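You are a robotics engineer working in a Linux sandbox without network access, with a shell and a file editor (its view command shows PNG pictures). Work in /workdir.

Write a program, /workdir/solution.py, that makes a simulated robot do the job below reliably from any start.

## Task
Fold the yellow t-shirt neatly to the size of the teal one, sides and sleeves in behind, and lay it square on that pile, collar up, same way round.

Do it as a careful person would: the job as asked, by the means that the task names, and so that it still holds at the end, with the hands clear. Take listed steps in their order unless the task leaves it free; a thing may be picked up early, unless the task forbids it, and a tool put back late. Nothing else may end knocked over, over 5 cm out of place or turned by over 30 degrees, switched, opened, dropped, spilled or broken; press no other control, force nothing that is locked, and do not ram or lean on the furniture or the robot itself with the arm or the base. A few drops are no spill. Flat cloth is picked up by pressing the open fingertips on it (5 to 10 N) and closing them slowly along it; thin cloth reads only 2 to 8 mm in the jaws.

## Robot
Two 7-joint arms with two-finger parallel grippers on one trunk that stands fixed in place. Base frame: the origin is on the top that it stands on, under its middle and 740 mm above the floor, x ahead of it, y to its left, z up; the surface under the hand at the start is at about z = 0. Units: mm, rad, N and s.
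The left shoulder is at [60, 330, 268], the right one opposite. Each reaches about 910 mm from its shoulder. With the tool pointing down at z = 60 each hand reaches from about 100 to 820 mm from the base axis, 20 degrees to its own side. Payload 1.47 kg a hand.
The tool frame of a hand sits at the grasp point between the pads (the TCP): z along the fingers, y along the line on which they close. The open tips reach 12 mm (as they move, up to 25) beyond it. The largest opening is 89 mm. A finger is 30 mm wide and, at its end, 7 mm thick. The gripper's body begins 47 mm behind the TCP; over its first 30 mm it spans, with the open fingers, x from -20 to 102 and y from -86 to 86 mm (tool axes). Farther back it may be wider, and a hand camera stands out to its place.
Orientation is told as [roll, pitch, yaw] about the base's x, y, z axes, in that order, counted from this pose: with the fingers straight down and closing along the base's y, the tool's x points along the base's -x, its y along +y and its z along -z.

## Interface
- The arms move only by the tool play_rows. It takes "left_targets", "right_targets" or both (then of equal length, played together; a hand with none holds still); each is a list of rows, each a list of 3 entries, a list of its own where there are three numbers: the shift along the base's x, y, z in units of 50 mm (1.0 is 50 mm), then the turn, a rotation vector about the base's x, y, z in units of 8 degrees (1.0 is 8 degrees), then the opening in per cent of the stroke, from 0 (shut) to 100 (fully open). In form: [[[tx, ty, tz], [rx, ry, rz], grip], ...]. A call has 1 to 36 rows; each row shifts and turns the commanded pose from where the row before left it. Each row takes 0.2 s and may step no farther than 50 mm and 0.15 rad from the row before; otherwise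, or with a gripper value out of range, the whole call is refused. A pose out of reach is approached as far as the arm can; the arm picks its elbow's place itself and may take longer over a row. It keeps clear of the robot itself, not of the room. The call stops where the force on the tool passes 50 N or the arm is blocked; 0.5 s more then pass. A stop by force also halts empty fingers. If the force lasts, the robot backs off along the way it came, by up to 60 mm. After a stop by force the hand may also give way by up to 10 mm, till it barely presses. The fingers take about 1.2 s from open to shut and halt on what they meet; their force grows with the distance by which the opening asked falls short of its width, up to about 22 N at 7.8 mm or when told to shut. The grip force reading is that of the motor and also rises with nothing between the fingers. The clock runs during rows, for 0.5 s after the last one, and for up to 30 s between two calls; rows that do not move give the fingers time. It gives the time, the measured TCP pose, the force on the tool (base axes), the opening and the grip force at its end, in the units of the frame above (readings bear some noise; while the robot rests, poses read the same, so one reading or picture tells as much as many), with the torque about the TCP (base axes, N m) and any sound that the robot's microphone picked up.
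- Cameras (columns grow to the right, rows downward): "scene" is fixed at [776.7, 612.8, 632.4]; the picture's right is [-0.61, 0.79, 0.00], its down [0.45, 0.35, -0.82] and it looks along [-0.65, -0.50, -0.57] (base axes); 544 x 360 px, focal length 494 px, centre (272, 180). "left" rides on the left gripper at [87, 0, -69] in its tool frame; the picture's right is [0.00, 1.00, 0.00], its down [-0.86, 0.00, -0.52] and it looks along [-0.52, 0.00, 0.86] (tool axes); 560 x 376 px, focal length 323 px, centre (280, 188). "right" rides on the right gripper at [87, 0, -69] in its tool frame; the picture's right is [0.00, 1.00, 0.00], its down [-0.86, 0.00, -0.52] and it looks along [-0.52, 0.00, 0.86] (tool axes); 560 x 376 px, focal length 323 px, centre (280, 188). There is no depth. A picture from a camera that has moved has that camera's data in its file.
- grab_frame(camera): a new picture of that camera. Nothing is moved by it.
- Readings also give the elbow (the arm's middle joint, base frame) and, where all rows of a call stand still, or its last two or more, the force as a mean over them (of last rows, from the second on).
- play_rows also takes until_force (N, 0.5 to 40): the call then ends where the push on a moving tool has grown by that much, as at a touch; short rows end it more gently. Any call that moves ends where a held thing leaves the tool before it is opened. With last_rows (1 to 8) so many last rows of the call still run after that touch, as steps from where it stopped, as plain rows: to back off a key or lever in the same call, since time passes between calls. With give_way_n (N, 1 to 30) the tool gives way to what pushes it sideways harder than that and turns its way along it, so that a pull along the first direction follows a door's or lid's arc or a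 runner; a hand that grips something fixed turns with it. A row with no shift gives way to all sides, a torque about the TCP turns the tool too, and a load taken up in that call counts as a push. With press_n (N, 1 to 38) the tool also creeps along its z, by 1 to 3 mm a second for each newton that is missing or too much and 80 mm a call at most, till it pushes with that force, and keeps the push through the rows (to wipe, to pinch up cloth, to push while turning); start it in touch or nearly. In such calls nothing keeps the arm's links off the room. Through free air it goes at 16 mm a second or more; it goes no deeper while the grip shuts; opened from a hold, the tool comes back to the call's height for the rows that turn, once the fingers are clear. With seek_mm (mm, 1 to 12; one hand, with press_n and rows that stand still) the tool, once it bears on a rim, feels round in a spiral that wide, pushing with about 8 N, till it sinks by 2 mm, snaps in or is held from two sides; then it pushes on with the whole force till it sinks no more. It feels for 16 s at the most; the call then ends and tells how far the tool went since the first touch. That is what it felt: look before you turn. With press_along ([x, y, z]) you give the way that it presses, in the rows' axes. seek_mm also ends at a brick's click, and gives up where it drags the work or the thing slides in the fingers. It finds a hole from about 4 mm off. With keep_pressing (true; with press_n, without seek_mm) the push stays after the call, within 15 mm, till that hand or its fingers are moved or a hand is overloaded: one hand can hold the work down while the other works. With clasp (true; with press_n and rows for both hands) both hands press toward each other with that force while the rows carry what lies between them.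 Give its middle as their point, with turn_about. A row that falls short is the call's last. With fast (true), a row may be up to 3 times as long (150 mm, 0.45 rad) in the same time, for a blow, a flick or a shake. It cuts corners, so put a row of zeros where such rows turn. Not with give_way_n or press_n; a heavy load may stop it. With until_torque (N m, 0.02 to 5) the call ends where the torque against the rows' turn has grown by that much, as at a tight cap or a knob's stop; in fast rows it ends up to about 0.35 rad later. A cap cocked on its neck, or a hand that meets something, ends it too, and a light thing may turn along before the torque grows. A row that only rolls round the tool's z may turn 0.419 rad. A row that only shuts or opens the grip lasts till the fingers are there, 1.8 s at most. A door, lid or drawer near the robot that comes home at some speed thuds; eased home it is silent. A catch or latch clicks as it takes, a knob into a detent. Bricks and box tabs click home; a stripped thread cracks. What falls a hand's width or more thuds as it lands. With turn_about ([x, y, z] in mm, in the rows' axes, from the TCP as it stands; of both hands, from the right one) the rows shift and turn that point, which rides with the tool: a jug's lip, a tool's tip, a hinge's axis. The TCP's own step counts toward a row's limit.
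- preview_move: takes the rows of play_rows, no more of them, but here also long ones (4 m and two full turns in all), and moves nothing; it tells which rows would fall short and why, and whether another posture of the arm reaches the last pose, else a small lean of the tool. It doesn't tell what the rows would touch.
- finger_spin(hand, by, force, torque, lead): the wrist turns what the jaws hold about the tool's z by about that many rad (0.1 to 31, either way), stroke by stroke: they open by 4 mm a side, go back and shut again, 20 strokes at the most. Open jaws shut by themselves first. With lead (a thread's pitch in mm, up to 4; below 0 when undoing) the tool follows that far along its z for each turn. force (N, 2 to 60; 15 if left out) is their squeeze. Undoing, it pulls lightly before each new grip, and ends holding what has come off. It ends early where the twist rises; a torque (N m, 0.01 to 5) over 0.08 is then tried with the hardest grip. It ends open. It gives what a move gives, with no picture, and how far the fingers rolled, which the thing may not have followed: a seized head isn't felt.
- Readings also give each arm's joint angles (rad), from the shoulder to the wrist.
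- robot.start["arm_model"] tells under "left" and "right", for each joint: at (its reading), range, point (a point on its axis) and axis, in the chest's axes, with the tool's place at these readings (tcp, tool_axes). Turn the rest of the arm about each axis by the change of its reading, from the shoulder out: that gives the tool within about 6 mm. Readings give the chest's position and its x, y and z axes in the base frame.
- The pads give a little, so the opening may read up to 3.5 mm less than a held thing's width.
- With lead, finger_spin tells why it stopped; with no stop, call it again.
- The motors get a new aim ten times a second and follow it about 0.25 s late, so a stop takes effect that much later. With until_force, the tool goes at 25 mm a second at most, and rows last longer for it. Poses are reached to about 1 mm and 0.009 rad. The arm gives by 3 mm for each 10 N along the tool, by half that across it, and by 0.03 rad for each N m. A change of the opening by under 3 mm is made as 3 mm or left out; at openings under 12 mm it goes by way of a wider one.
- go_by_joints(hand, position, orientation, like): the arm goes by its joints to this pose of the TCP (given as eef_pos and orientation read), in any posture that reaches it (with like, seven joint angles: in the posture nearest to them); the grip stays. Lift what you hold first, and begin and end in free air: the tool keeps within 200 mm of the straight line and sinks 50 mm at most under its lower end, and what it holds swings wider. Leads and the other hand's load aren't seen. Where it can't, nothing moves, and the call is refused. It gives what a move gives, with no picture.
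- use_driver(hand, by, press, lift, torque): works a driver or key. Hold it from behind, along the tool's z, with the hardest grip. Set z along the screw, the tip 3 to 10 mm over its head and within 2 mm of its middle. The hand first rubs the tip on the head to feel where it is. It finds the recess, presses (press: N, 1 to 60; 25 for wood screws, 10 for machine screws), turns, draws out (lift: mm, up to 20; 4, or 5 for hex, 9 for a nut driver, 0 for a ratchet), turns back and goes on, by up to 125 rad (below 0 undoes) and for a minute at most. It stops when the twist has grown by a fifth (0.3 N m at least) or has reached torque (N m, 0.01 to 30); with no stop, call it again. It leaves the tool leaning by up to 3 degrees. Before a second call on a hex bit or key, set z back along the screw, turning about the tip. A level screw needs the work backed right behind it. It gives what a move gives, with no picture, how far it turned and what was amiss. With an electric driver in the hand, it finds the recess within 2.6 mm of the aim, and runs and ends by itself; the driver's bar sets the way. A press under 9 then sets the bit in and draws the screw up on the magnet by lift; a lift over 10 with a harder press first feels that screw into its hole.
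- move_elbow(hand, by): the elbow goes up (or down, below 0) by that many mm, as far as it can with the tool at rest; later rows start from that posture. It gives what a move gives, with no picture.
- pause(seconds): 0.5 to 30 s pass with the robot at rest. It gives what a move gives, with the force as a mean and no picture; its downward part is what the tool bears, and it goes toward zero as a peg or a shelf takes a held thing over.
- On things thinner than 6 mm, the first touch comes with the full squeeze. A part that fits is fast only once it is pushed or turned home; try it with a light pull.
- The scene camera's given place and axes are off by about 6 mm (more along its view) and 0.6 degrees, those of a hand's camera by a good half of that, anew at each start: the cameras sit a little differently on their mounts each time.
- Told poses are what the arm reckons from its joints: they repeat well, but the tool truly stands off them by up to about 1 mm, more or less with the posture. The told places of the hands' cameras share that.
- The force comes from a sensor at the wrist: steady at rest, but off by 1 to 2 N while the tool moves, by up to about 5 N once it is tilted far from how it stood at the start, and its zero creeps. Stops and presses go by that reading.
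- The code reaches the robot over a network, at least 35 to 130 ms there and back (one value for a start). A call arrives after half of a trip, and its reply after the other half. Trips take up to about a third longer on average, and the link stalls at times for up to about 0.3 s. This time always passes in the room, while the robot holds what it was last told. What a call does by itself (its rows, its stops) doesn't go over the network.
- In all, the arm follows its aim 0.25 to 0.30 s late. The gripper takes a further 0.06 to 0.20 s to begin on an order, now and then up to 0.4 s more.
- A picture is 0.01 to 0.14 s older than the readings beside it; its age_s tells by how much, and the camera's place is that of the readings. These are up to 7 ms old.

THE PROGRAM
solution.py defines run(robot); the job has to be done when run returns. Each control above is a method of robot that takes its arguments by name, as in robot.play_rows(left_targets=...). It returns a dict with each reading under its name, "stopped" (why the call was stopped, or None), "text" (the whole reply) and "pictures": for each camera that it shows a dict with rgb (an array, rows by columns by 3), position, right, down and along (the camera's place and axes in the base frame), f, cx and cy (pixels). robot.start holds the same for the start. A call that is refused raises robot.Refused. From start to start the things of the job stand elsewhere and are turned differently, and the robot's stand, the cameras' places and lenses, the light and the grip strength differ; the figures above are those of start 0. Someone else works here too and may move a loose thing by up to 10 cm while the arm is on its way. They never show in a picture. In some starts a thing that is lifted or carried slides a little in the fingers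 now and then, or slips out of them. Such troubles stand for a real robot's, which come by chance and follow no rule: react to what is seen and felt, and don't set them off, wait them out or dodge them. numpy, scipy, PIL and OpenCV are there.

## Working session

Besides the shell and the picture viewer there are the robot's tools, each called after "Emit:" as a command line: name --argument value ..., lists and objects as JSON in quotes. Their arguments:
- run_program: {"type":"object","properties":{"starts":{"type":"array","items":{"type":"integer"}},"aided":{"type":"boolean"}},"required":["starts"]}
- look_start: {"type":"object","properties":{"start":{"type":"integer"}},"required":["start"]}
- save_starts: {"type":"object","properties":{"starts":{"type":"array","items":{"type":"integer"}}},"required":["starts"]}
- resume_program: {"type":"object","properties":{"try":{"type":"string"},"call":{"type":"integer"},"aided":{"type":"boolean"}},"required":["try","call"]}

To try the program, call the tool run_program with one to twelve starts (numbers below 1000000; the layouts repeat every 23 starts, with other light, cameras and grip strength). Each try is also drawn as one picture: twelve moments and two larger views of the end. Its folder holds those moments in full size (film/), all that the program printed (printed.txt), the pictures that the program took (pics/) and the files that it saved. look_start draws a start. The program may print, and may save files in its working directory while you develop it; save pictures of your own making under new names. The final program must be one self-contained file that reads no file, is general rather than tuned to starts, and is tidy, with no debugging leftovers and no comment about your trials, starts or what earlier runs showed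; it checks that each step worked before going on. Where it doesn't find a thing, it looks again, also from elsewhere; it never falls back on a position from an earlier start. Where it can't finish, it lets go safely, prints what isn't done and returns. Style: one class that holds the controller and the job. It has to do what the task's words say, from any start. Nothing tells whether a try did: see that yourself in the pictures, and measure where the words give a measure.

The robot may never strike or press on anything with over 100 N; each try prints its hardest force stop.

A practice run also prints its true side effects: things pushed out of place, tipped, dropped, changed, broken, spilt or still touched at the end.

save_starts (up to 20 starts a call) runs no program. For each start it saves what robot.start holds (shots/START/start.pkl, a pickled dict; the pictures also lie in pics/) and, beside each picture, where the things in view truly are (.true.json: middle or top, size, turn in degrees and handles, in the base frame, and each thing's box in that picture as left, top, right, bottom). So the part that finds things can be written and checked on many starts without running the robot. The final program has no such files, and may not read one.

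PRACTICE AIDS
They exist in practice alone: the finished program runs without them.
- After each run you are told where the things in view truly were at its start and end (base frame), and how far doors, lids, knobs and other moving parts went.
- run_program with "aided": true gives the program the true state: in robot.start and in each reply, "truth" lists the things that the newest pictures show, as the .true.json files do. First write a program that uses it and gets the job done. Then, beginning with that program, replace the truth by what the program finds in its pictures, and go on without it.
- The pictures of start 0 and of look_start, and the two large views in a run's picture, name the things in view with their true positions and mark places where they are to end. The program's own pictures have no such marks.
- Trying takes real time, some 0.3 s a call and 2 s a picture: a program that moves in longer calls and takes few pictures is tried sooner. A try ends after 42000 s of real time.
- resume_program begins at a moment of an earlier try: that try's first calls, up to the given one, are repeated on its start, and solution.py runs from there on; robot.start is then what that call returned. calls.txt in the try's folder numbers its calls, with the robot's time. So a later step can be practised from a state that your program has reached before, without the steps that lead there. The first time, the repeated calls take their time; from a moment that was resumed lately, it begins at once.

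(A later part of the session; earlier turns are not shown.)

View /tmp/s.png

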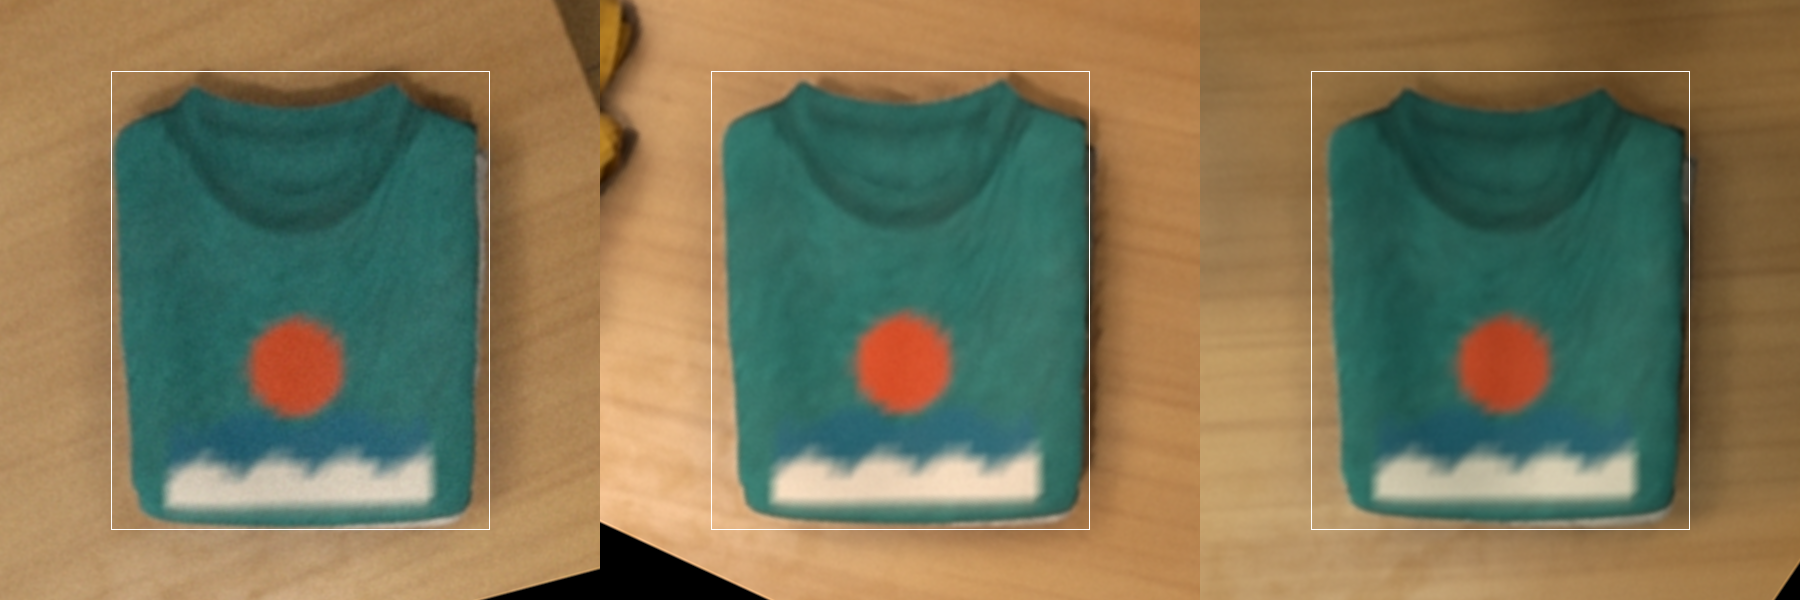

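```bash
cd /workdir; wc -l main.py; sed -n 1,330p main.py
```

```text
1039 main.py
"""Spread the yellow t-shirt, fold it to the size of the teal one and lay it on that pile.

Places and directions on the table are complex numbers, x + iy in mm.  Places on the shirt are
u + iv: u across from its middle, v down from its collar.  A Frame maps the one to the other.
"""
import contextlib
import itertools
from collections import namedtuple

import cv2
import numpy as np
from scipy.spatial import cKDTree
from scipy.spatial.transform import Rotation

HANDS = ("left", "right")
OTHER = {"left": "right", "right": "left"}
SIDE = {"left": 1, "right": -1}
DOWN = np.diag([-1.0, 1.0, -1.0])
STROKE = 89.0
TIP = 24.0
FINGER = 7.0
HOVER = 75.0
PILE_TOP = 42.0

CELL = 2.0
CORNER = -200 - 900j
GRID = CORNER + CELL * (np.arange(640)[:, None] + 1j * np.arange(1000))

COLLAR, SHOULDER, SLEEVE, CUFF, ARMPIT, HEM = 49 + 0j, 140 + 44j, 248 + 112j, 204 + 196j, 160 + 186j, 158 + 437j
HALF = np.array([10j, COLLAR, 55 + 12j, SHOULDER, SLEEVE, CUFF, ARMPIT, HEM])
PATTERN = np.r_[HALF, -HALF[:0:-1].conj()]

Pose = namedtuple("Pose", "at height yaw lean gap", defaults=(None, None, None, None, None))
Grasp = namedtuple("Grasp", "edge out depth gap")
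Lay = namedtuple("Lay", "cost grasps frame side span length")
View = namedtuple("View", "seen cloth ink teal rim")


class Hitch(Exception):
    """A step did not work out."""


class Frame(namedtuple("Frame", "origin turn")):
    def world(self, w):
        return self.origin + self.turn * w

    def local(self, z):
        return (z - self.origin) / self.turn


def unit(z):
    return z / np.maximum(np.abs(z), 1e-9)


def along(z, direction):
    return (z * np.conj(direction)).real


def across(z, direction):
    return (z * np.conj(direction)).imag


def flank(w, side):
    return side * np.real(w) + 1j * np.imag(w)


def xy(z):
    return np.stack([np.real(z), np.imag(z)], -1)


def nearest(angle, to, period=2 * np.pi):
    return to + (angle - to + period / 2) % period - period / 2


def short(margin, wanted=0.0):
    return np.maximum(wanted - margin, 0.0)


def pinch_cost(margin):
    return short(margin, 12) + 0.1 * short(margin, 70)


def best_few(cost, frames, count):
    """Indices of the cheapest frames that differ clearly from one another."""
    cost, found = cost.copy(), []
    for _ in range(count):
        found.append(cost.argmin())
        cost[np.abs(frames.origin - frames.origin[found[-1]]) + 150 * np.abs(frames.turn - frames.turn[found[-1]]) < 80] = np.inf
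    return found


def off_segment(z, a, b):
    return np.abs(a + (b - a) * np.clip(((z - a) / (b - a + 1e-9)).real, 0, 1) - z)


def trace(polygon, step):
    """Evenly spaced points round a closed polygon."""
    loop = np.r_[polygon, polygon[:1]]
    length = np.r_[0, np.cumsum(np.abs(np.diff(loop)))]
    return np.interp(np.arange(0, length[-1] - step / 2, step), length, loop)


def cells(z):
    k = (np.asarray(z) - CORNER) / CELL
    return (np.rint(k.real).astype(int).clip(0, GRID.shape[0] - 1),
            np.rint(k.imag).astype(int).clip(0, GRID.shape[1] - 1))


def paint(polygon):
    rows, columns = cells(polygon)
    return cv2.fillPoly(np.zeros(GRID.shape, np.uint8), [np.c_[columns, rows].astype(np.int32)], 1) > 0


def morph(mask, operation, size):
    disc = cv2.getStructuringElement(cv2.MORPH_ELLIPSE, (int(size / CELL) | 1,) * 2)
    return cv2.morphologyEx(mask.astype(np.uint8), operation, disc) > 0


def outline(mask):
    """The anticlockwise rim of the largest patch in a map, or None."""
    contours = cv2.findContours(mask.astype(np.uint8), cv2.RETR_EXTERNAL, cv2.CHAIN_APPROX_NONE)[0]
    contour = max(contours, key=cv2.contourArea, default=None)
    if contour is None or cv2.contourArea(contour) * CELL ** 2 < 900:
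        return None
    rim = GRID[contour[:, 0, 1], contour[:, 0, 0]]
    rim = (np.roll(rim, 1) + rim + np.roll(rim, -1)) / 3
    return trace(rim if across(np.roll(rim, -1), rim).sum() > 0 else rim[::-1], 4.0)


def corners(rim, reach=7, least=0.6):
    """Place, outward direction and sharpness of the convex corners of a rim."""
    ahead, behind = unit(np.roll(rim, -reach) - rim), unit(rim - np.roll(rim, reach))
    bend = np.angle(ahead * behind.conj())
    peak = np.max([np.roll(bend, k) for k in range(-reach, reach + 1)], axis=0)
    return [(rim[k], unit(behind[k] - ahead[k]), bend[k]) for k in np.nonzero((bend == peak) & (bend > least))[0]]


def register(rim, shape, frame, limits=(30, 20, 14, 10, 8, 8)):
    """Move a frame so that the polygon lies on the rim; gives the frame and the rim points that agree."""
    points = trace(shape, 4.0)
    tangents, tree = unit(np.roll(points, -1) - np.roll(points, 1)), cKDTree(xy(points))
    heading = unit(np.roll(rim, -3) - np.roll(rim, 3))
    for limit in limits:
        w = frame.local(rim)
        distance, k = tree.query(xy(w))
        agree = (distance < limit) & (along(heading / frame.turn, tangents[k]) > 0.9)
        if agree.sum() < 10:
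            break
        w, k = w[agree], k[agree]
        middle, normal = w.mean(), 1j * tangents[k]
        system = np.c_[normal.real, normal.imag, along(1j * (w - middle), normal) / 100]
        step = np.linalg.solve(system.T @ system + np.eye(3), system.T @ along(w - points[k], normal))
        twist = np.exp(1j * step[2] / 100)
        frame = Frame(frame.world(middle * (1 - twist) + step[0] + 1j * step[1]), frame.turn * twist)
    return frame, agree


class ShirtFolder:
    PRESS = 7.0
    SIDE_GRASP = (20.0, 34.0)
    HEM_GRASP = (24.0, 40.0)
    PACKET_GRASP = (45.0, 65.0)
    PACKET_WIPE = 0.0
    CORNER_GRASP = (34.0, 50.0)
    TOGETHER = True
    WIPE = 1.0
    ROLL = 0.0
    ARC = 0.33
    ALLOW = 3.0
    TWO_HALF = True
    HALF_END = -1
    HALF_ALLOW = 6.0
    HALF_ARC = 0.3
    HALF_WIPE = 1.0
    LEAN = 0.0
    STACK = (2, 1)
    END = -1
    PEEL = 110.0
    OVERSHOOT = 0.0
    DRAG = 5.0
    DROP = 22.0
    MISFIT = 45.0
    STEPS = 20

    def __init__(self, robot):
        self.robot = robot
        self.state = robot.start
        self.base = {h: complex(*robot.start["arm_model"][h]["point"][0][:2]) for h in HANDS}
        self.gap = {h: STROKE for h in HANDS}
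        self.holding = set()
        self.edges = []
        self.pile = None
        self.size = None
        self.view = None
        self.spot = None
        self.ends = []
        self.draws = 0
        self.frame = None
        self.folds = None

    # ------------------------------------------------------------------ moving

    def bearing(self, hand, at):
        return np.angle(at - self.base[hand])

    def tool(self, hand):
        """Measured place and rotation of the tool frame."""
        turn = Rotation.from_euler("xyz", self.state[hand + "_orientation"]).as_matrix() @ DOWN
        return np.array(self.state[hand + "_eef_pos"], float), turn

    def pose(self, hand):
        """Measured pose: the fingertips' place, the side the camera is on and the way the fingers lean."""
        place, turn = self.tool(hand)
        tip = place + TIP * turn[:, 2]
        at = complex(*tip[:2])
        lean = unit(complex(*turn[:2, 2])) * np.arccos(np.clip(-turn[2, 2], -1, 1))
        upright = Rotation.from_rotvec([-lean.imag, lean.real, 0]).apply(turn[:, 0])
        wound = self.bearing(hand, at) + SIDE[hand] * self.state[hand + "_joint angles"][6]
        return Pose(at, tip[2], nearest(np.arctan2(upright[1], upright[0]), wound), lean, self.gap[hand])

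    @staticmethod
    def tool_at(pose):
        turn = Rotation.from_rotvec([pose.lean.imag, -pose.lean.real, 0]) * Rotation.from_euler("z", pose.yaw + np.pi)
        turn = turn.as_matrix() @ DOWN
        return np.r_[xy(pose.at), pose.height] - TIP * turn[:, 2], turn

    def stretch_lean(self, hand, at, height):
        """The least outward lean of the fingers with which the arm reaches a place."""
        lean = np.radians(np.arange(0, 71))
        out = abs(at - self.base[hand]) - 271 * np.sin(lean) - 76 * np.cos(lean)
        up = height - 268 + 271 * np.cos(lean) - 76 * np.sin(lean)
        return lean[np.argmin(np.maximum(np.hypot(out, up), 615))] * unit(at - self.base[hand])

    def complete(self, hand, path):
        """Fill what the poses of a path leave open from the pose before; the lean comes from the reach."""
        poses = [self.pose(hand)]
        for pose in path:
            lean = pose.lean
            pose = Pose(*(old if new is None else new for new, old in zip(pose, poses[-1])))
            if lean is None:
                pose = pose._replace(lean=self.stretch_lean(hand, pose.at, pose.height))
            poses.append(pose)
        return poses

    def rows(self, paths, step, turn, dwell=0):
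        """Rows for play_rows that take the hands along paths of equally many poses."""
        poses = {h: self.complete(h, path) for h, path in paths.items()}
        rows = {h: [] for h in paths}
        last = {h: self.tool(h) for h in paths}
        for k in range(len(next(iter(paths.values())))):
            legs = {h: (poses[h][k], poses[h][k + 1]) for h in paths}
            count = int(max(max(np.hypot(abs(b.at - a.at), b.height - a.height) / step,
                                (abs(b.yaw - a.yaw) + abs(b.lean - a.lean)) / turn) for a, b in legs.values())) + 1
            for (h, (a, b)), share in itertools.product(legs.items(), np.arange(1, count + 1) / count):
                place, rotation = self.tool_at(Pose(*(p + (q - p) * share for p, q in zip(a, b))))
                spin = Rotation.from_matrix(rotation @ last[h][1].T).as_rotvec(degrees=True)
                rows[h].append([((place - last[h][0]) / 50).tolist(), (spin / 8).tolist(), float(b.gap / STROKE * 100)])
                last[h] = place, rotation
        return {h: r + [[[0, 0, 0], [0, 0, 0], r[-1][2]]] * dwell for h, r in rows.items()}

    def play(self, rows, **options):
        for k in range(0, len(next(iter(rows.values()))), 36):
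            part = {h: r[k:k + 36] for h, r in rows.items()}
            self.state = self.robot.play_rows(**{h + "_targets": r for h, r in part.items()}, **options)
            self.gap.update({h: r[-1][2] * STROKE / 100 for h, r in part.items()})
            if self.state["stopped"]:
                if "until_force" in options:
                    return
                raise Hitch(self.state["stopped"])

    def move(self, paths, step=45.0, dwell=0, **options):
        """Follow the paths; checks that the hands arrived and still hold what they held."""
        goals = {h: self.complete(h, path)[-1] for h, path in paths.items()}
        self.play(self.rows(paths, step, 0.135, dwell), **options)
        for hand in self.holding:
            if self.gap[hand] == 0 and self.state[hand + "_gripper_width"] < 0.7:
                raise Hitch(f"the cloth slipped from the {hand} hand")
        for hand, goal in goals.items():
            if not options and abs(self.pose(hand).at - goal.at) > 30:
                raise Hitch(f"the {hand} hand fell short")

    def feasible(self, paths):
        rows = self.rows(paths, 400.0, 1.0)
        try:
            reply = self.robot.preview_move(**{h + "_targets": r[:36] for h, r in rows.items()})
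        except self.robot.Refused:
            return True
        return "fall short" not in reply["text"]

    def swing(self, hand, start, end, heights):
        """Poses at the given heights on the way from one place to another, round the arm's base and the mast."""
        base, poses = self.base[hand], []
        for k, height in enumerate(heights):
            share = (k + 1) / (len(heights) + 1)
            radius = np.interp(share, (0, 1), (abs(start - base), abs(end - base)))
            angle = np.interp(share, (0, 1), (self.bearing(hand, start), self.bearing(hand, end)))
            at = base + max(radius, 250) * np.exp(1j * angle)
            poses.append(Pose(max(at.real, min(170, 340 - 1.2 * abs(at.imag))) + 1j * at.imag, height))
        return poses

    def flight(self, hand, goal):
        """Poses that take a hand to a goal, well above the table."""
        now, goal = self.pose(hand), self.complete(hand, [goal])[-1]
        path, shares = [Pose(height=max(now.height, HOVER + 25), lean=now.lean)], np.array([1, 2]) / 3
        heights = np.maximum(now.height + (goal.height - now.height) * shares, HOVER + 45)
        for share, pose in zip(shares, self.swing(hand, now.at, goal.at, heights)):
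            lean = max(now.lean + (goal.lean - now.lean) * share, self.stretch_lean(hand, *pose[:2]), key=abs)
            path.append(pose._replace(yaw=now.yaw + (goal.yaw - now.yaw) * share, lean=lean, gap=goal.gap))
        return path + [goal]

    def rest(self, hand):
        angle = SIDE[hand] * np.radians(50)
        return Pose(self.base[hand] + 310 * np.exp(1j * angle), 300.0, angle, 0j, STROKE)

    def approach(self, goals, then=None):
        """Flight paths to the goals if they, and the paths to follow, can be run; an idle hand makes way."""
        paths = {h: self.flight(h, goal) + (then[h] if then else []) for h, goal in goals.items()}
        idle = [h for h in HANDS if h not in goals and h not in self.holding]
        for hand in idle:
            paths[hand] = self.flight(hand, self.rest(hand)) + [Pose()] * (len(paths[OTHER[hand]]) - 4)
        return {h: path[:4] for h, path in paths.items()} if self.feasible(paths) else None

    def fly(self, goals):
        paths = self.approach(goals)
        if paths is None and not self.holding:
            self.park()
            paths = self.approach(goals)
        if paths is None:
            raise Hitch("no clear way for the arms")
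        self.move(paths)
```

```bash
cd /workdir; sed -n 330,700p main.py
```

```text
        self.move(paths)

    def park(self):
        for hands in (HANDS, HANDS[:1], HANDS[1:], HANDS[:1]):
            paths = {h: self.flight(h, self.rest(h)) for h in hands}
            if self.feasible(paths):
                self.move(paths)
                if hands == HANDS:
                    return

    # ------------------------------------------------------------------ seeing

    def picture(self, hand, level=0.0):
        """Maps of one camera's colours on the plane at a height, and of where they are valid."""
        shot = self.robot.grab_frame(camera=hand)["pictures"][hand]
        rgb = np.asarray(shot["rgb"], np.float32)
        rays = np.dstack([GRID.real, GRID.imag, np.full(GRID.shape, level)]) - shot["position"]
        depth = np.maximum(rays @ shot["along"], 1.0)
        columns = (shot["cx"] - 0.5 + shot["f"] * (rays @ shot["right"]) / depth).astype(np.float32)
        rows = (shot["cy"] - 0.5 + shot["f"] * (rays @ shot["down"]) / depth).astype(np.float32)
        free = np.ones(rgb.shape[:2], np.float32)
        if self.gap[hand] < STROKE - 5:
            free[212:] = 0
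        finger = np.array([[0, 376], [30, 340], [100, 232], [160, 232], [182, 310], [155, 376]])
        cv2.fillPoly(free, [finger, finger * [-1, 1] + [rgb.shape[1], 0]], 0)
        return cv2.remap(rgb, columns, rows, cv2.INTER_LINEAR) + 4, cv2.remap(free, columns, rows, cv2.INTER_LINEAR) > 0.99

    def interpret(self, pictures):
        """Sort the colours of pictures into yellow cloth, its print and the teal shirt."""
        votes, count = np.zeros((3,) + GRID.shape), 0
        for rgb, valid in pictures:
            red, green, blue = np.log(cv2.GaussianBlur(rgb, (0, 0), 0.7)).transpose(2, 0, 1)
            warmth, yellowness = red - green, green - blue - 0.7 * (red - green)
            wood = valid & (warmth > 0.05) & (yellowness < 0.55)
            level = np.clip(np.median(yellowness[wood]), 0.15, 0.4) if wood.any() else 0.28
            lit = np.maximum(red, green) > np.log(45)
            yellow = (yellowness > level + 0.33) & (warmth > 0.03) & (red > np.log(28))
            ink = lit & (((warmth > 0.62) & (yellowness < 0.3)) | (green - blue < 0.24))
            votes += np.stack([yellow, ink, (warmth < -0.3) & (green > np.log(30))]) * valid
            count = count + valid
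        yellow, ink, teal = votes > 0.49 * np.maximum(count, 1)
        yellow = morph(yellow & (self.on_table(GRID) > -12), cv2.MORPH_OPEN, 6)
        ink &= morph(yellow, cv2.MORPH_CLOSE, 64)
        rim = outline(morph(yellow | ink, cv2.MORPH_CLOSE, 10))
        cloth = np.zeros(GRID.shape, bool) if rim is None else paint(rim)
        return View(count > 0, cloth, ink & cloth, teal & ~cloth, rim)

    def lookout(self, hand, at, height, back=40.0):
        """A pose, so far back towards the arm's base, from which the camera sees a place above the fingers."""
        base, out = self.base[hand], unit(at - self.base[hand])
        spot = base + np.clip(abs(at - base) - back, 260, 640) * out
        spot = max(spot.real, min(200, 400 - 1.2 * abs(spot.imag))) + 1j * spot.imag
        sight = at - spot - 42 * out
        lean = np.radians(22) * out + unit(sight) * np.arctan2(abs(sight), height + 120)
        lean += out * short(along(lean, out), abs(self.stretch_lean(hand, spot, height)))
        return Pose(spot, height, self.bearing(hand, at), lean, STROKE)

    def nearer_hand(self, at):
        return min(HANDS, key=lambda h: abs(abs(at - self.base[h]) - 400))

    def look(self, at, level=3.0, height=500.0):
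        """Map the shirt round a place, from further poses for as long as part of it is out of sight."""
        hand, pictures = self.nearer_hand(at), []
        for attempt in range(4):
            self.fly({hand: self.lookout(hand, at, height)})
            pictures.append(self.picture(hand, level))
            view = self.view = self.interpret(pictures)
            if view.rim is None:
                break
            hidden = morph(view.cloth, cv2.MORPH_DILATE, 16) & ~view.seen
            if not hidden.any():
                break
            at = GRID[hidden].mean() + 70j * unit(at - self.base[hand]) * (attempt - 1) * (attempt > 0)
        return view

    def survey(self):
        """Look over the whole table for its edges, the pile and the shirt."""
        pictures, views = [], []
        for spot, lean in ((340 + 200j, 31), (310 + 560j, 35), (570 + 200j, 40)):
            spots = {"left": spot, "right": spot.conjugate()}
            self.fly({h: Pose(at, 480.0, self.bearing(h, at), np.radians(lean) * unit(at - self.base[h]), STROKE)
                      for h, at in spots.items()})
            pictures += [self.picture(h) for h in HANDS]
        self.edges = []
        self.find_edges(pictures, [self.interpret([p]) for p in pictures])
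        view = self.interpret(pictures)
        teal = outline(view.teal & (self.on_table(GRID) > 0))
        if teal is None or view.rim is None:
            raise Hitch("the shirt or the pile is not to be seen")
        self.find_pile(teal.mean())
        self.spot = view.rim.mean()

    def find_edges(self, pictures, views):
        """The table's edges are the long straight lines where the brightness falls away from the robot."""
        places, falls = [], []
        for (rgb, valid), view in zip(pictures, views):
            light = cv2.GaussianBlur(cv2.medianBlur(np.log(rgb[::2, ::2, 0]), 5), (0, 0), 1)
            fall = -(np.gradient(light, axis=0) + 1j * np.gradient(light, axis=1))
            bare = morph(valid, cv2.MORPH_ERODE, 36) & ~morph(view.cloth | view.teal, cv2.MORPH_DILATE, 70)
            keep = bare[::2, ::2] & (np.abs(fall) > 0.02)
            places.append(GRID[::2, ::2][keep])
            falls.append(unit(fall[keep]) * np.minimum(np.abs(fall[keep]) / 0.05, 1))
        places, falls = np.concatenate(places), np.concatenate(falls)

        def strongest(normal):
            distance, vote = along(places, normal), along(falls, normal)
            keep = (np.abs(vote) > 0.96 * np.abs(falls)) & (distance > 250) & (self.on_table(places) > -20)
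            votes = np.convolve(np.bincount((distance[keep] / 4).astype(int), vote[keep], 400), np.ones(3), "same")
            return votes.max(), normal, 4.0 * votes.argmax() + 2

        _, normal, distance = max((strongest(np.exp(1j * a)) for a in np.radians(np.arange(-120, 121))), key=lambda e: e[0])
        self.edges.append((normal, distance))
        for side in (1j, -1j, -1):
            votes, side_normal, side_distance = strongest(normal * side)
            if votes > 150:
                self.edges.append((side_normal, side_distance))

    def find_pile(self, at):
        """Measure the top shirt of the pile; its frame has its middle at 0 and its collar towards -v."""
        hand = self.nearer_hand(at)
        for back in (40, 100, -20):
            self.fly({hand: self.lookout(hand, at, 330.0, back)})
            rgb, valid = self.picture(hand, PILE_TOP - 4)
            view = self.interpret([(rgb, valid)])
            rim = outline(morph(view.teal & (self.on_table(GRID) > -20), cv2.MORPH_CLOSE, 12))
            if rim is None:
                continue
            hull = cv2.convexHull(xy(rim).astype(np.float32))
            top, at = paint(hull[:, 0] @ [1, 1j]), rim.mean()
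            if (morph(top, cv2.MORPH_DILATE, 12) & ~valid).any():
                continue
            middle, size, angle = cv2.minAreaRect(hull)
            middle, turn = complex(*middle), np.exp(1j * np.radians(angle))
            printed = GRID[morph(top, cv2.MORPH_ERODE, 24) & ~view.teal & ~view.cloth]
            if min(size) < 150 or not len(printed):
                continue
            quarter = max(range(4), key=lambda k: ((printed.mean() - middle) / (turn * 1j ** k)).imag)
            self.pile = Frame(middle, turn * 1j ** quarter)
            self.size = complex(*(size[::-1] if quarter % 2 else size))
            return
        if self.pile is None:
            raise Hitch("the pile cannot be measured")

    def recognise(self, view, ends):
        """Fit the shirt's pattern to the part of it that was laid down behind the ends let go last."""
        if ends:
            line = unit(ends[1] - ends[0])
            line *= np.sign(across(GRID[view.cloth].mean() - ends[0], line))
        inner = GRID[paint(500 + PATTERN)][::37] - 500
        rim = view.rim[self.on_table(view.rim) > 6]
        best = (-np.inf, None, None)
        for (place, out, _), (corner, bisector, _) in itertools.product(corners(view.rim), corners(trace(PATTERN, 4.0), least=1.1)):
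            frame, agree = register(rim, PATTERN, Frame(place - out / bisector * corner, out / bisector))
            spots = frame.world(inner)
            due = self.on_table(spots) > 6
            if ends:
                due &= across(spots - ends[0], line) > 50
                agree = agree & (across(rim - ends[0], line) > 25)
            score = 4.0 * agree.sum() - 4.0 * (due & ~view.cloth[cells(spots)]).sum()
            if score > best[0]:
                best = (score, frame, agree)
        return best

    # ------------------------------------------------------------------ room and reach

    def on_table(self, z):
        return np.min([distance - along(z, normal) for normal, distance in self.edges] or [np.abs(z) * 0 + 999], axis=0)

    def clear(self, z):
        """Distance from the robot's own feet and from the pile."""
        w = self.pile.local(z)
        pile = np.maximum(np.abs(w.real) - self.size.real / 2, np.abs(w.imag) - self.size.imag / 2) - 8
        return np.min([pile, np.abs(z - 10) - 55] + [np.abs(z - base) - 65 for base in self.base.values()], axis=0)

    def reach(self, hand, z, far=740.0):
        radius = np.abs(z - self.base[hand])
        return np.min([radius - 205, far - radius, np.abs(z) - 130, np.abs(z - self.base[OTHER[hand]]) - 230,
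                       np.real(z) - np.minimum(110, 180 - 1.2 * SIDE[hand] * np.imag(z))], axis=0)

    def pinchable(self, hand, z):
        return np.min([self.reach(hand, z), self.on_table(z) - 22, self.clear(z) - 18], axis=0)

    def apart(self, left, right):
        """By how much the arms clear each other with their hands at these places."""
        a, b = self.base["left"], self.base["right"]
        gap = np.minimum(off_segment(left, b, right), off_segment(right, a, left))
        crossed = (across(b - a, left - a) * across(right - a, left - a) < 0) & \
                  (across(a - b, right - b) * across(left - b, right - b) < 0)
        return np.where(crossed, -gap, gap) - 125

    def by_both(self, left, right):
        return np.min([self.pinchable("left", left), self.pinchable("right", right), self.apart(left, right)], axis=0)

    def by_either(self, *places):
        return np.max([np.min([self.pinchable(h, z) for z in places], axis=0) for h in HANDS], axis=0)

    def by_pair(self, *stages):
        """Margin of the better way to give two hands the pairs of places, one pair after the other."""
        return np.maximum(np.min([self.by_both(a, b) for a, b in stages], axis=0),
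                          np.min([self.by_both(b, a) for a, b in stages], axis=0))

    @staticmethod
    def placements():
        x, y, angle = np.meshgrid(np.arange(60, 720, 15), np.arange(-450, 451, 15), np.radians(np.arange(0, 360, 10)))
        return Frame((x + 1j * y).ravel(), np.exp(1j * angle.ravel()))

    # ------------------------------------------------------------------ handling cloth

    def yaws(self, hand, path, closings, slack):
        """Yaws along a path that close the jaws along the given lines, or within slack of them, the best first."""
        bearings = np.array([self.bearing(hand, pose.at) for pose in path])
        chain = [np.angle(1j * closings[0])]
        for closing in closings[1:]:
            chain.append(nearest(np.angle(1j * closing), chain[-1], np.pi))
        twists = sorted((np.array(chain) + k * np.pi - bearings for k in range(-2, 3)), key=lambda t: np.abs(t).max())
        return [bearings + np.r_[t[0], np.clip(t[1:], -limit, limit)] for t in twists for limit in [2.5 if slack else 3.0]
                if abs(t[0]) < 3.0 and np.abs(t).max() < 3.0 + slack]

    @staticmethod
    def jaw(grasp):
        """Where the fingers meet when they have pinched up the cloth."""
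        return grasp.edge - grasp.out * (grasp.depth - FINGER)

    def plan_take(self, grasps, carry, closings, level=0.0, slack=0.0):
        """The flight to some grasps and the carry that follows, with yaws that the arms can run, or None."""
        paths = {h: [Pose(g.edge + g.out * (g.gap / 2 + FINGER / 2 - g.depth), level, gap=g.gap)] + carry.get(h, [])
                 for h, g in grasps.items()}
        for choice in itertools.product(*(self.yaws(h, paths[h], [g.out] + closings.get(h, []), slack) for h, g in grasps.items())):
            turned = {h: [p._replace(yaw=y) for p, y in zip(paths[h], yaws)] for h, yaws in zip(grasps, choice)}
            flight = self.approach({h: path[0]._replace(height=level + HOVER) for h, path in turned.items()}, turned)
            if flight:
                return flight, {h: [p._replace(gap=0.0) for p in path[1:]] for h, path in turned.items()}
        return None

    def can_take(self, grasps):
        return self.plan_take(grasps, {}, {}) is not None

    def take(self, grasps, carry, closings, level=0.0, thickness=8.0, slack=0.0):
        """Pinch the cloth, provided the carry that is to follow can be run; gives that carry and the map's errors."""
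        plan = self.plan_take(grasps, carry, closings, level, slack)
        if plan is None:
            return None, None
        flight, carry = plan
        self.move(flight)
        errors = {h: self.sight(h, grasps[h].edge, level + thickness / 2) for h in grasps}
        self.move({h: [Pose(flight[h][-1].at + errors[h], level + 35), Pose(height=level + thickness + 3)] for h in grasps})
        self.pinch(grasps)
        return carry, errors

    def sight(self, hand, spot, level):
        """From close by, how far the edge of the cloth lies from where the map has it."""
        close = self.interpret([self.picture(hand, level)])
        row, column = cells(spot)
        maps = [np.pad((2 * view.cloth - 1.0) * view.seen, size)[row:row + 2 * size + 1, column:column + 2 * size + 1]
                for view, size in ((close, 38), (self.view, 25))]
        match = cv2.matchTemplate(*(m.astype(np.float32) for m in maps), cv2.TM_CCORR)
        area = cv2.matchTemplate(*(np.abs(m).astype(np.float32) for m in maps), cv2.TM_CCORR)
        shifts = CELL * (np.arange(-13, 14)[:, None] + 1j * np.arange(-13, 14))
        match = match / np.maximum(area, 500) - 0.002 * np.abs(shifts)
        if match.max() < 0.55:
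            raise Hitch("the shirt is not where it was")
        return shifts.flat[match.argmax()]

    def pinch(self, grasps):
        """Press the open tips on the table and sweep the outer finger up to the inner one."""
        still = {h: [[[0, 0, 0], [0, 0, 0], float(g.gap / STROKE * 100)]] * 2 for h, g in grasps.items()}
        for _ in range(4):
            self.play(still, press_n=self.PRESS)
            if min(self.state[h + "_contact_force"][2] for h in grasps) > self.PRESS / 2:
                break
        rows = {}
        for hand, grasp in grasps.items():
            shift = [*(xy(-grasp.out * (grasp.gap / 2 - FINGER / 2)) / 5 / 50).tolist(), 0]
            rows[hand] = [[shift, [0, 0, 0], float(gap / STROKE * 100)] for gap in np.linspace(grasp.gap, 0, 6)[1:]]
            rows[hand] += [[[0, 0, 0], [0, 0, 0], 0]] * 2
        self.play(rows, press_n=self.PRESS)
        self.holding |= set(grasps)
        if min(self.state[h + "_gripper_width"] for h in grasps) < 0.7:
            raise Hitch("the fingers caught no cloth")

    def release(self, tabs):
        """Open the jaws and stroke each pinched-up tab flat, the way and length given."""
        self.holding -= set(tabs)
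        poses = {h: self.pose(h) for h in tabs}
        self.move({h: [Pose(lean=p.lean, gap=30.0)] for h, p in poses.items()}, dwell=1)
        self.move({h: [Pose(p.at + tabs[h], p.height + 3, lean=p.lean), Pose(height=p.height + HOVER, lean=p.lean)]
                   for h, p in poses.items()}, step=30.0)

    def let_go(self):
        """Lay down whatever still hangs from a hand, open the jaws and raise the hands."""
        held = [h for h in self.holding if self.state[h + "_gripper_width"] > 0.7 and self.pose(h).height > 70]
        self.holding = set(held[:1])
        free = [h for h in HANDS if h not in self.holding]
        with contextlib.suppress(Hitch):
            self.move({h: [Pose(lean=self.pose(h).lean, gap=45.0)] for h in free}, dwell=2)
            for hand in held[:1]:
                self.move({OTHER[hand]: self.flight(OTHER[hand], self.rest(OTHER[hand]))})
                self.draw_out(hand)
        self.holding = set()
        with contextlib.suppress(Hitch):
            self.move({h: [Pose(lean=self.pose(h).lean, gap=45.0)] for h in HANDS}, dwell=2)
            self.park()

    # ------------------------------------------------------------------ spreading

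    def tip_grasp(self, tip):
        inner = GRID[self.view.cloth & (np.abs(GRID - tip) < 45)].mean()
        return Grasp(tip, unit(tip - inner), *self.CORNER_GRASP)

    def tips(self):
        """Grasps at the tips of the cloth, those that stand out most first."""
        middle = GRID[self.view.cloth].mean()
        found = sorted(corners(self.view.rim, least=0.4), key=lambda c: -abs(c[0] - middle) - 30 * c[2])
        return [self.tip_grasp(place) for place, _, _ in found]

    def lanes(self, hand):
        """The best few strips of table along which a hand can draw out the shirt, each as start and end."""
        lanes = self.placements()
        start, end = lanes.world(-270), lanes.world(270)
        cost = 2 * short(self.reach(hand, start, 700), 20) + 2 * short(self.reach(hand, lanes.origin), 20)
        cost += 2 * pinch_cost(self.pinchable(hand, end)) + 0.02 * np.abs(lanes.origin - 400)
        for length in (300, 400, 500):
            tail = lanes.world(270 - length)
            cost += pinch_cost(self.by_pair((end, tail)) if length > 450 else self.by_either(tail))
            cost += 0.5 * (short(self.on_table(tail), 110) + short(self.clear(tail), 100))
        cost += 0.5 * (short(self.on_table(start), 60) + short(self.clear(lanes.world(110)), 60))
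        return [(start[k], end[k]) for k in best_few(cost, lanes, 4)]

    def draw_out(self, hand, grasp=None):
        """Let the shirt hang from one hand and draw it out on the table; False if the arm cannot."""
        for start, end in self.lanes(hand):
            now = self.pose(hand)
            at = self.jaw(grasp) if grasp else now.at
            path = [Pose(at, 200.0 if grasp else max(now.height, 200))] + self.swing(hand, at, start, (380.0, 500.0))
            path += [Pose(start, 570.0), Pose(start, 520.0), Pose(end + 0.15 * (start - end), 70.0), Pose(end, 10.0)]
            first = grasp.out if grasp else 1j * np.exp(1j * now.yaw)
            closings = [first * unit((p.at - self.base[hand]) / (at - self.base[hand])) for p in path]
            if grasp:
                paths = self.take({hand: grasp}, {hand: path}, {hand: closings}, thickness=22, slack=9.0)[0]
            else:
                twist = np.clip(now.yaw - self.bearing(hand, at), -2.5, 2.5)
                paths = {hand: [p._replace(yaw=self.bearing(hand, p.at) + twist) for p in path]}
                paths = self.feasible(paths) and paths
            if paths:
                self.move({hand: paths[hand][:4]}, dwell=2)
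                self.move({hand: paths[hand][4:]})
                self.ends, self.spot = [end], end + 0.45 * (start - end)
                self.release({hand: 20 * unit(end - start)})
                return True
            if grasp and not self.can_take({hand: grasp}):
                break
        return False

    def open_out(self, wanted):
        """Draw the shirt out by the first of the wanted grasps, or else of its tips, that a hand can get."""
        options = [(g, h) for g in wanted + self.tips() for h in sorted(HANDS, key=lambda h: -self.pinchable(h, g.edge))]
        options.sort(key=lambda o: short(self.pinchable(o[1], o[0].edge), -10) // 15)
        if not any(self.draw_out(hand, grasp) for grasp, hand in options[:8]):
            raise Hitch("no tip of the shirt is in reach")

    def triangle_cost(self, lay):
        """How badly a shirt laid out by a hem corner and a sleeve would lie for the next grasp."""
        cost = 0
        for side in (1, -1):
            tip, end = lay.world(side * 110 - 285j), lay.world(-side * 235)
            cost += pinch_cost(self.by_pair((tip, end))) + short(self.on_table(tip), 45) + 0.5 * short(self.clear(lay.world(side * 190 - 150j)), 10)
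        return cost

    def hem_cost(self, lay):
        """How badly a shirt laid out by its sleeves would lie for taking its hem."""
        a, b = lay.world(160 - 325j), lay.world(-160 - 325j)
```

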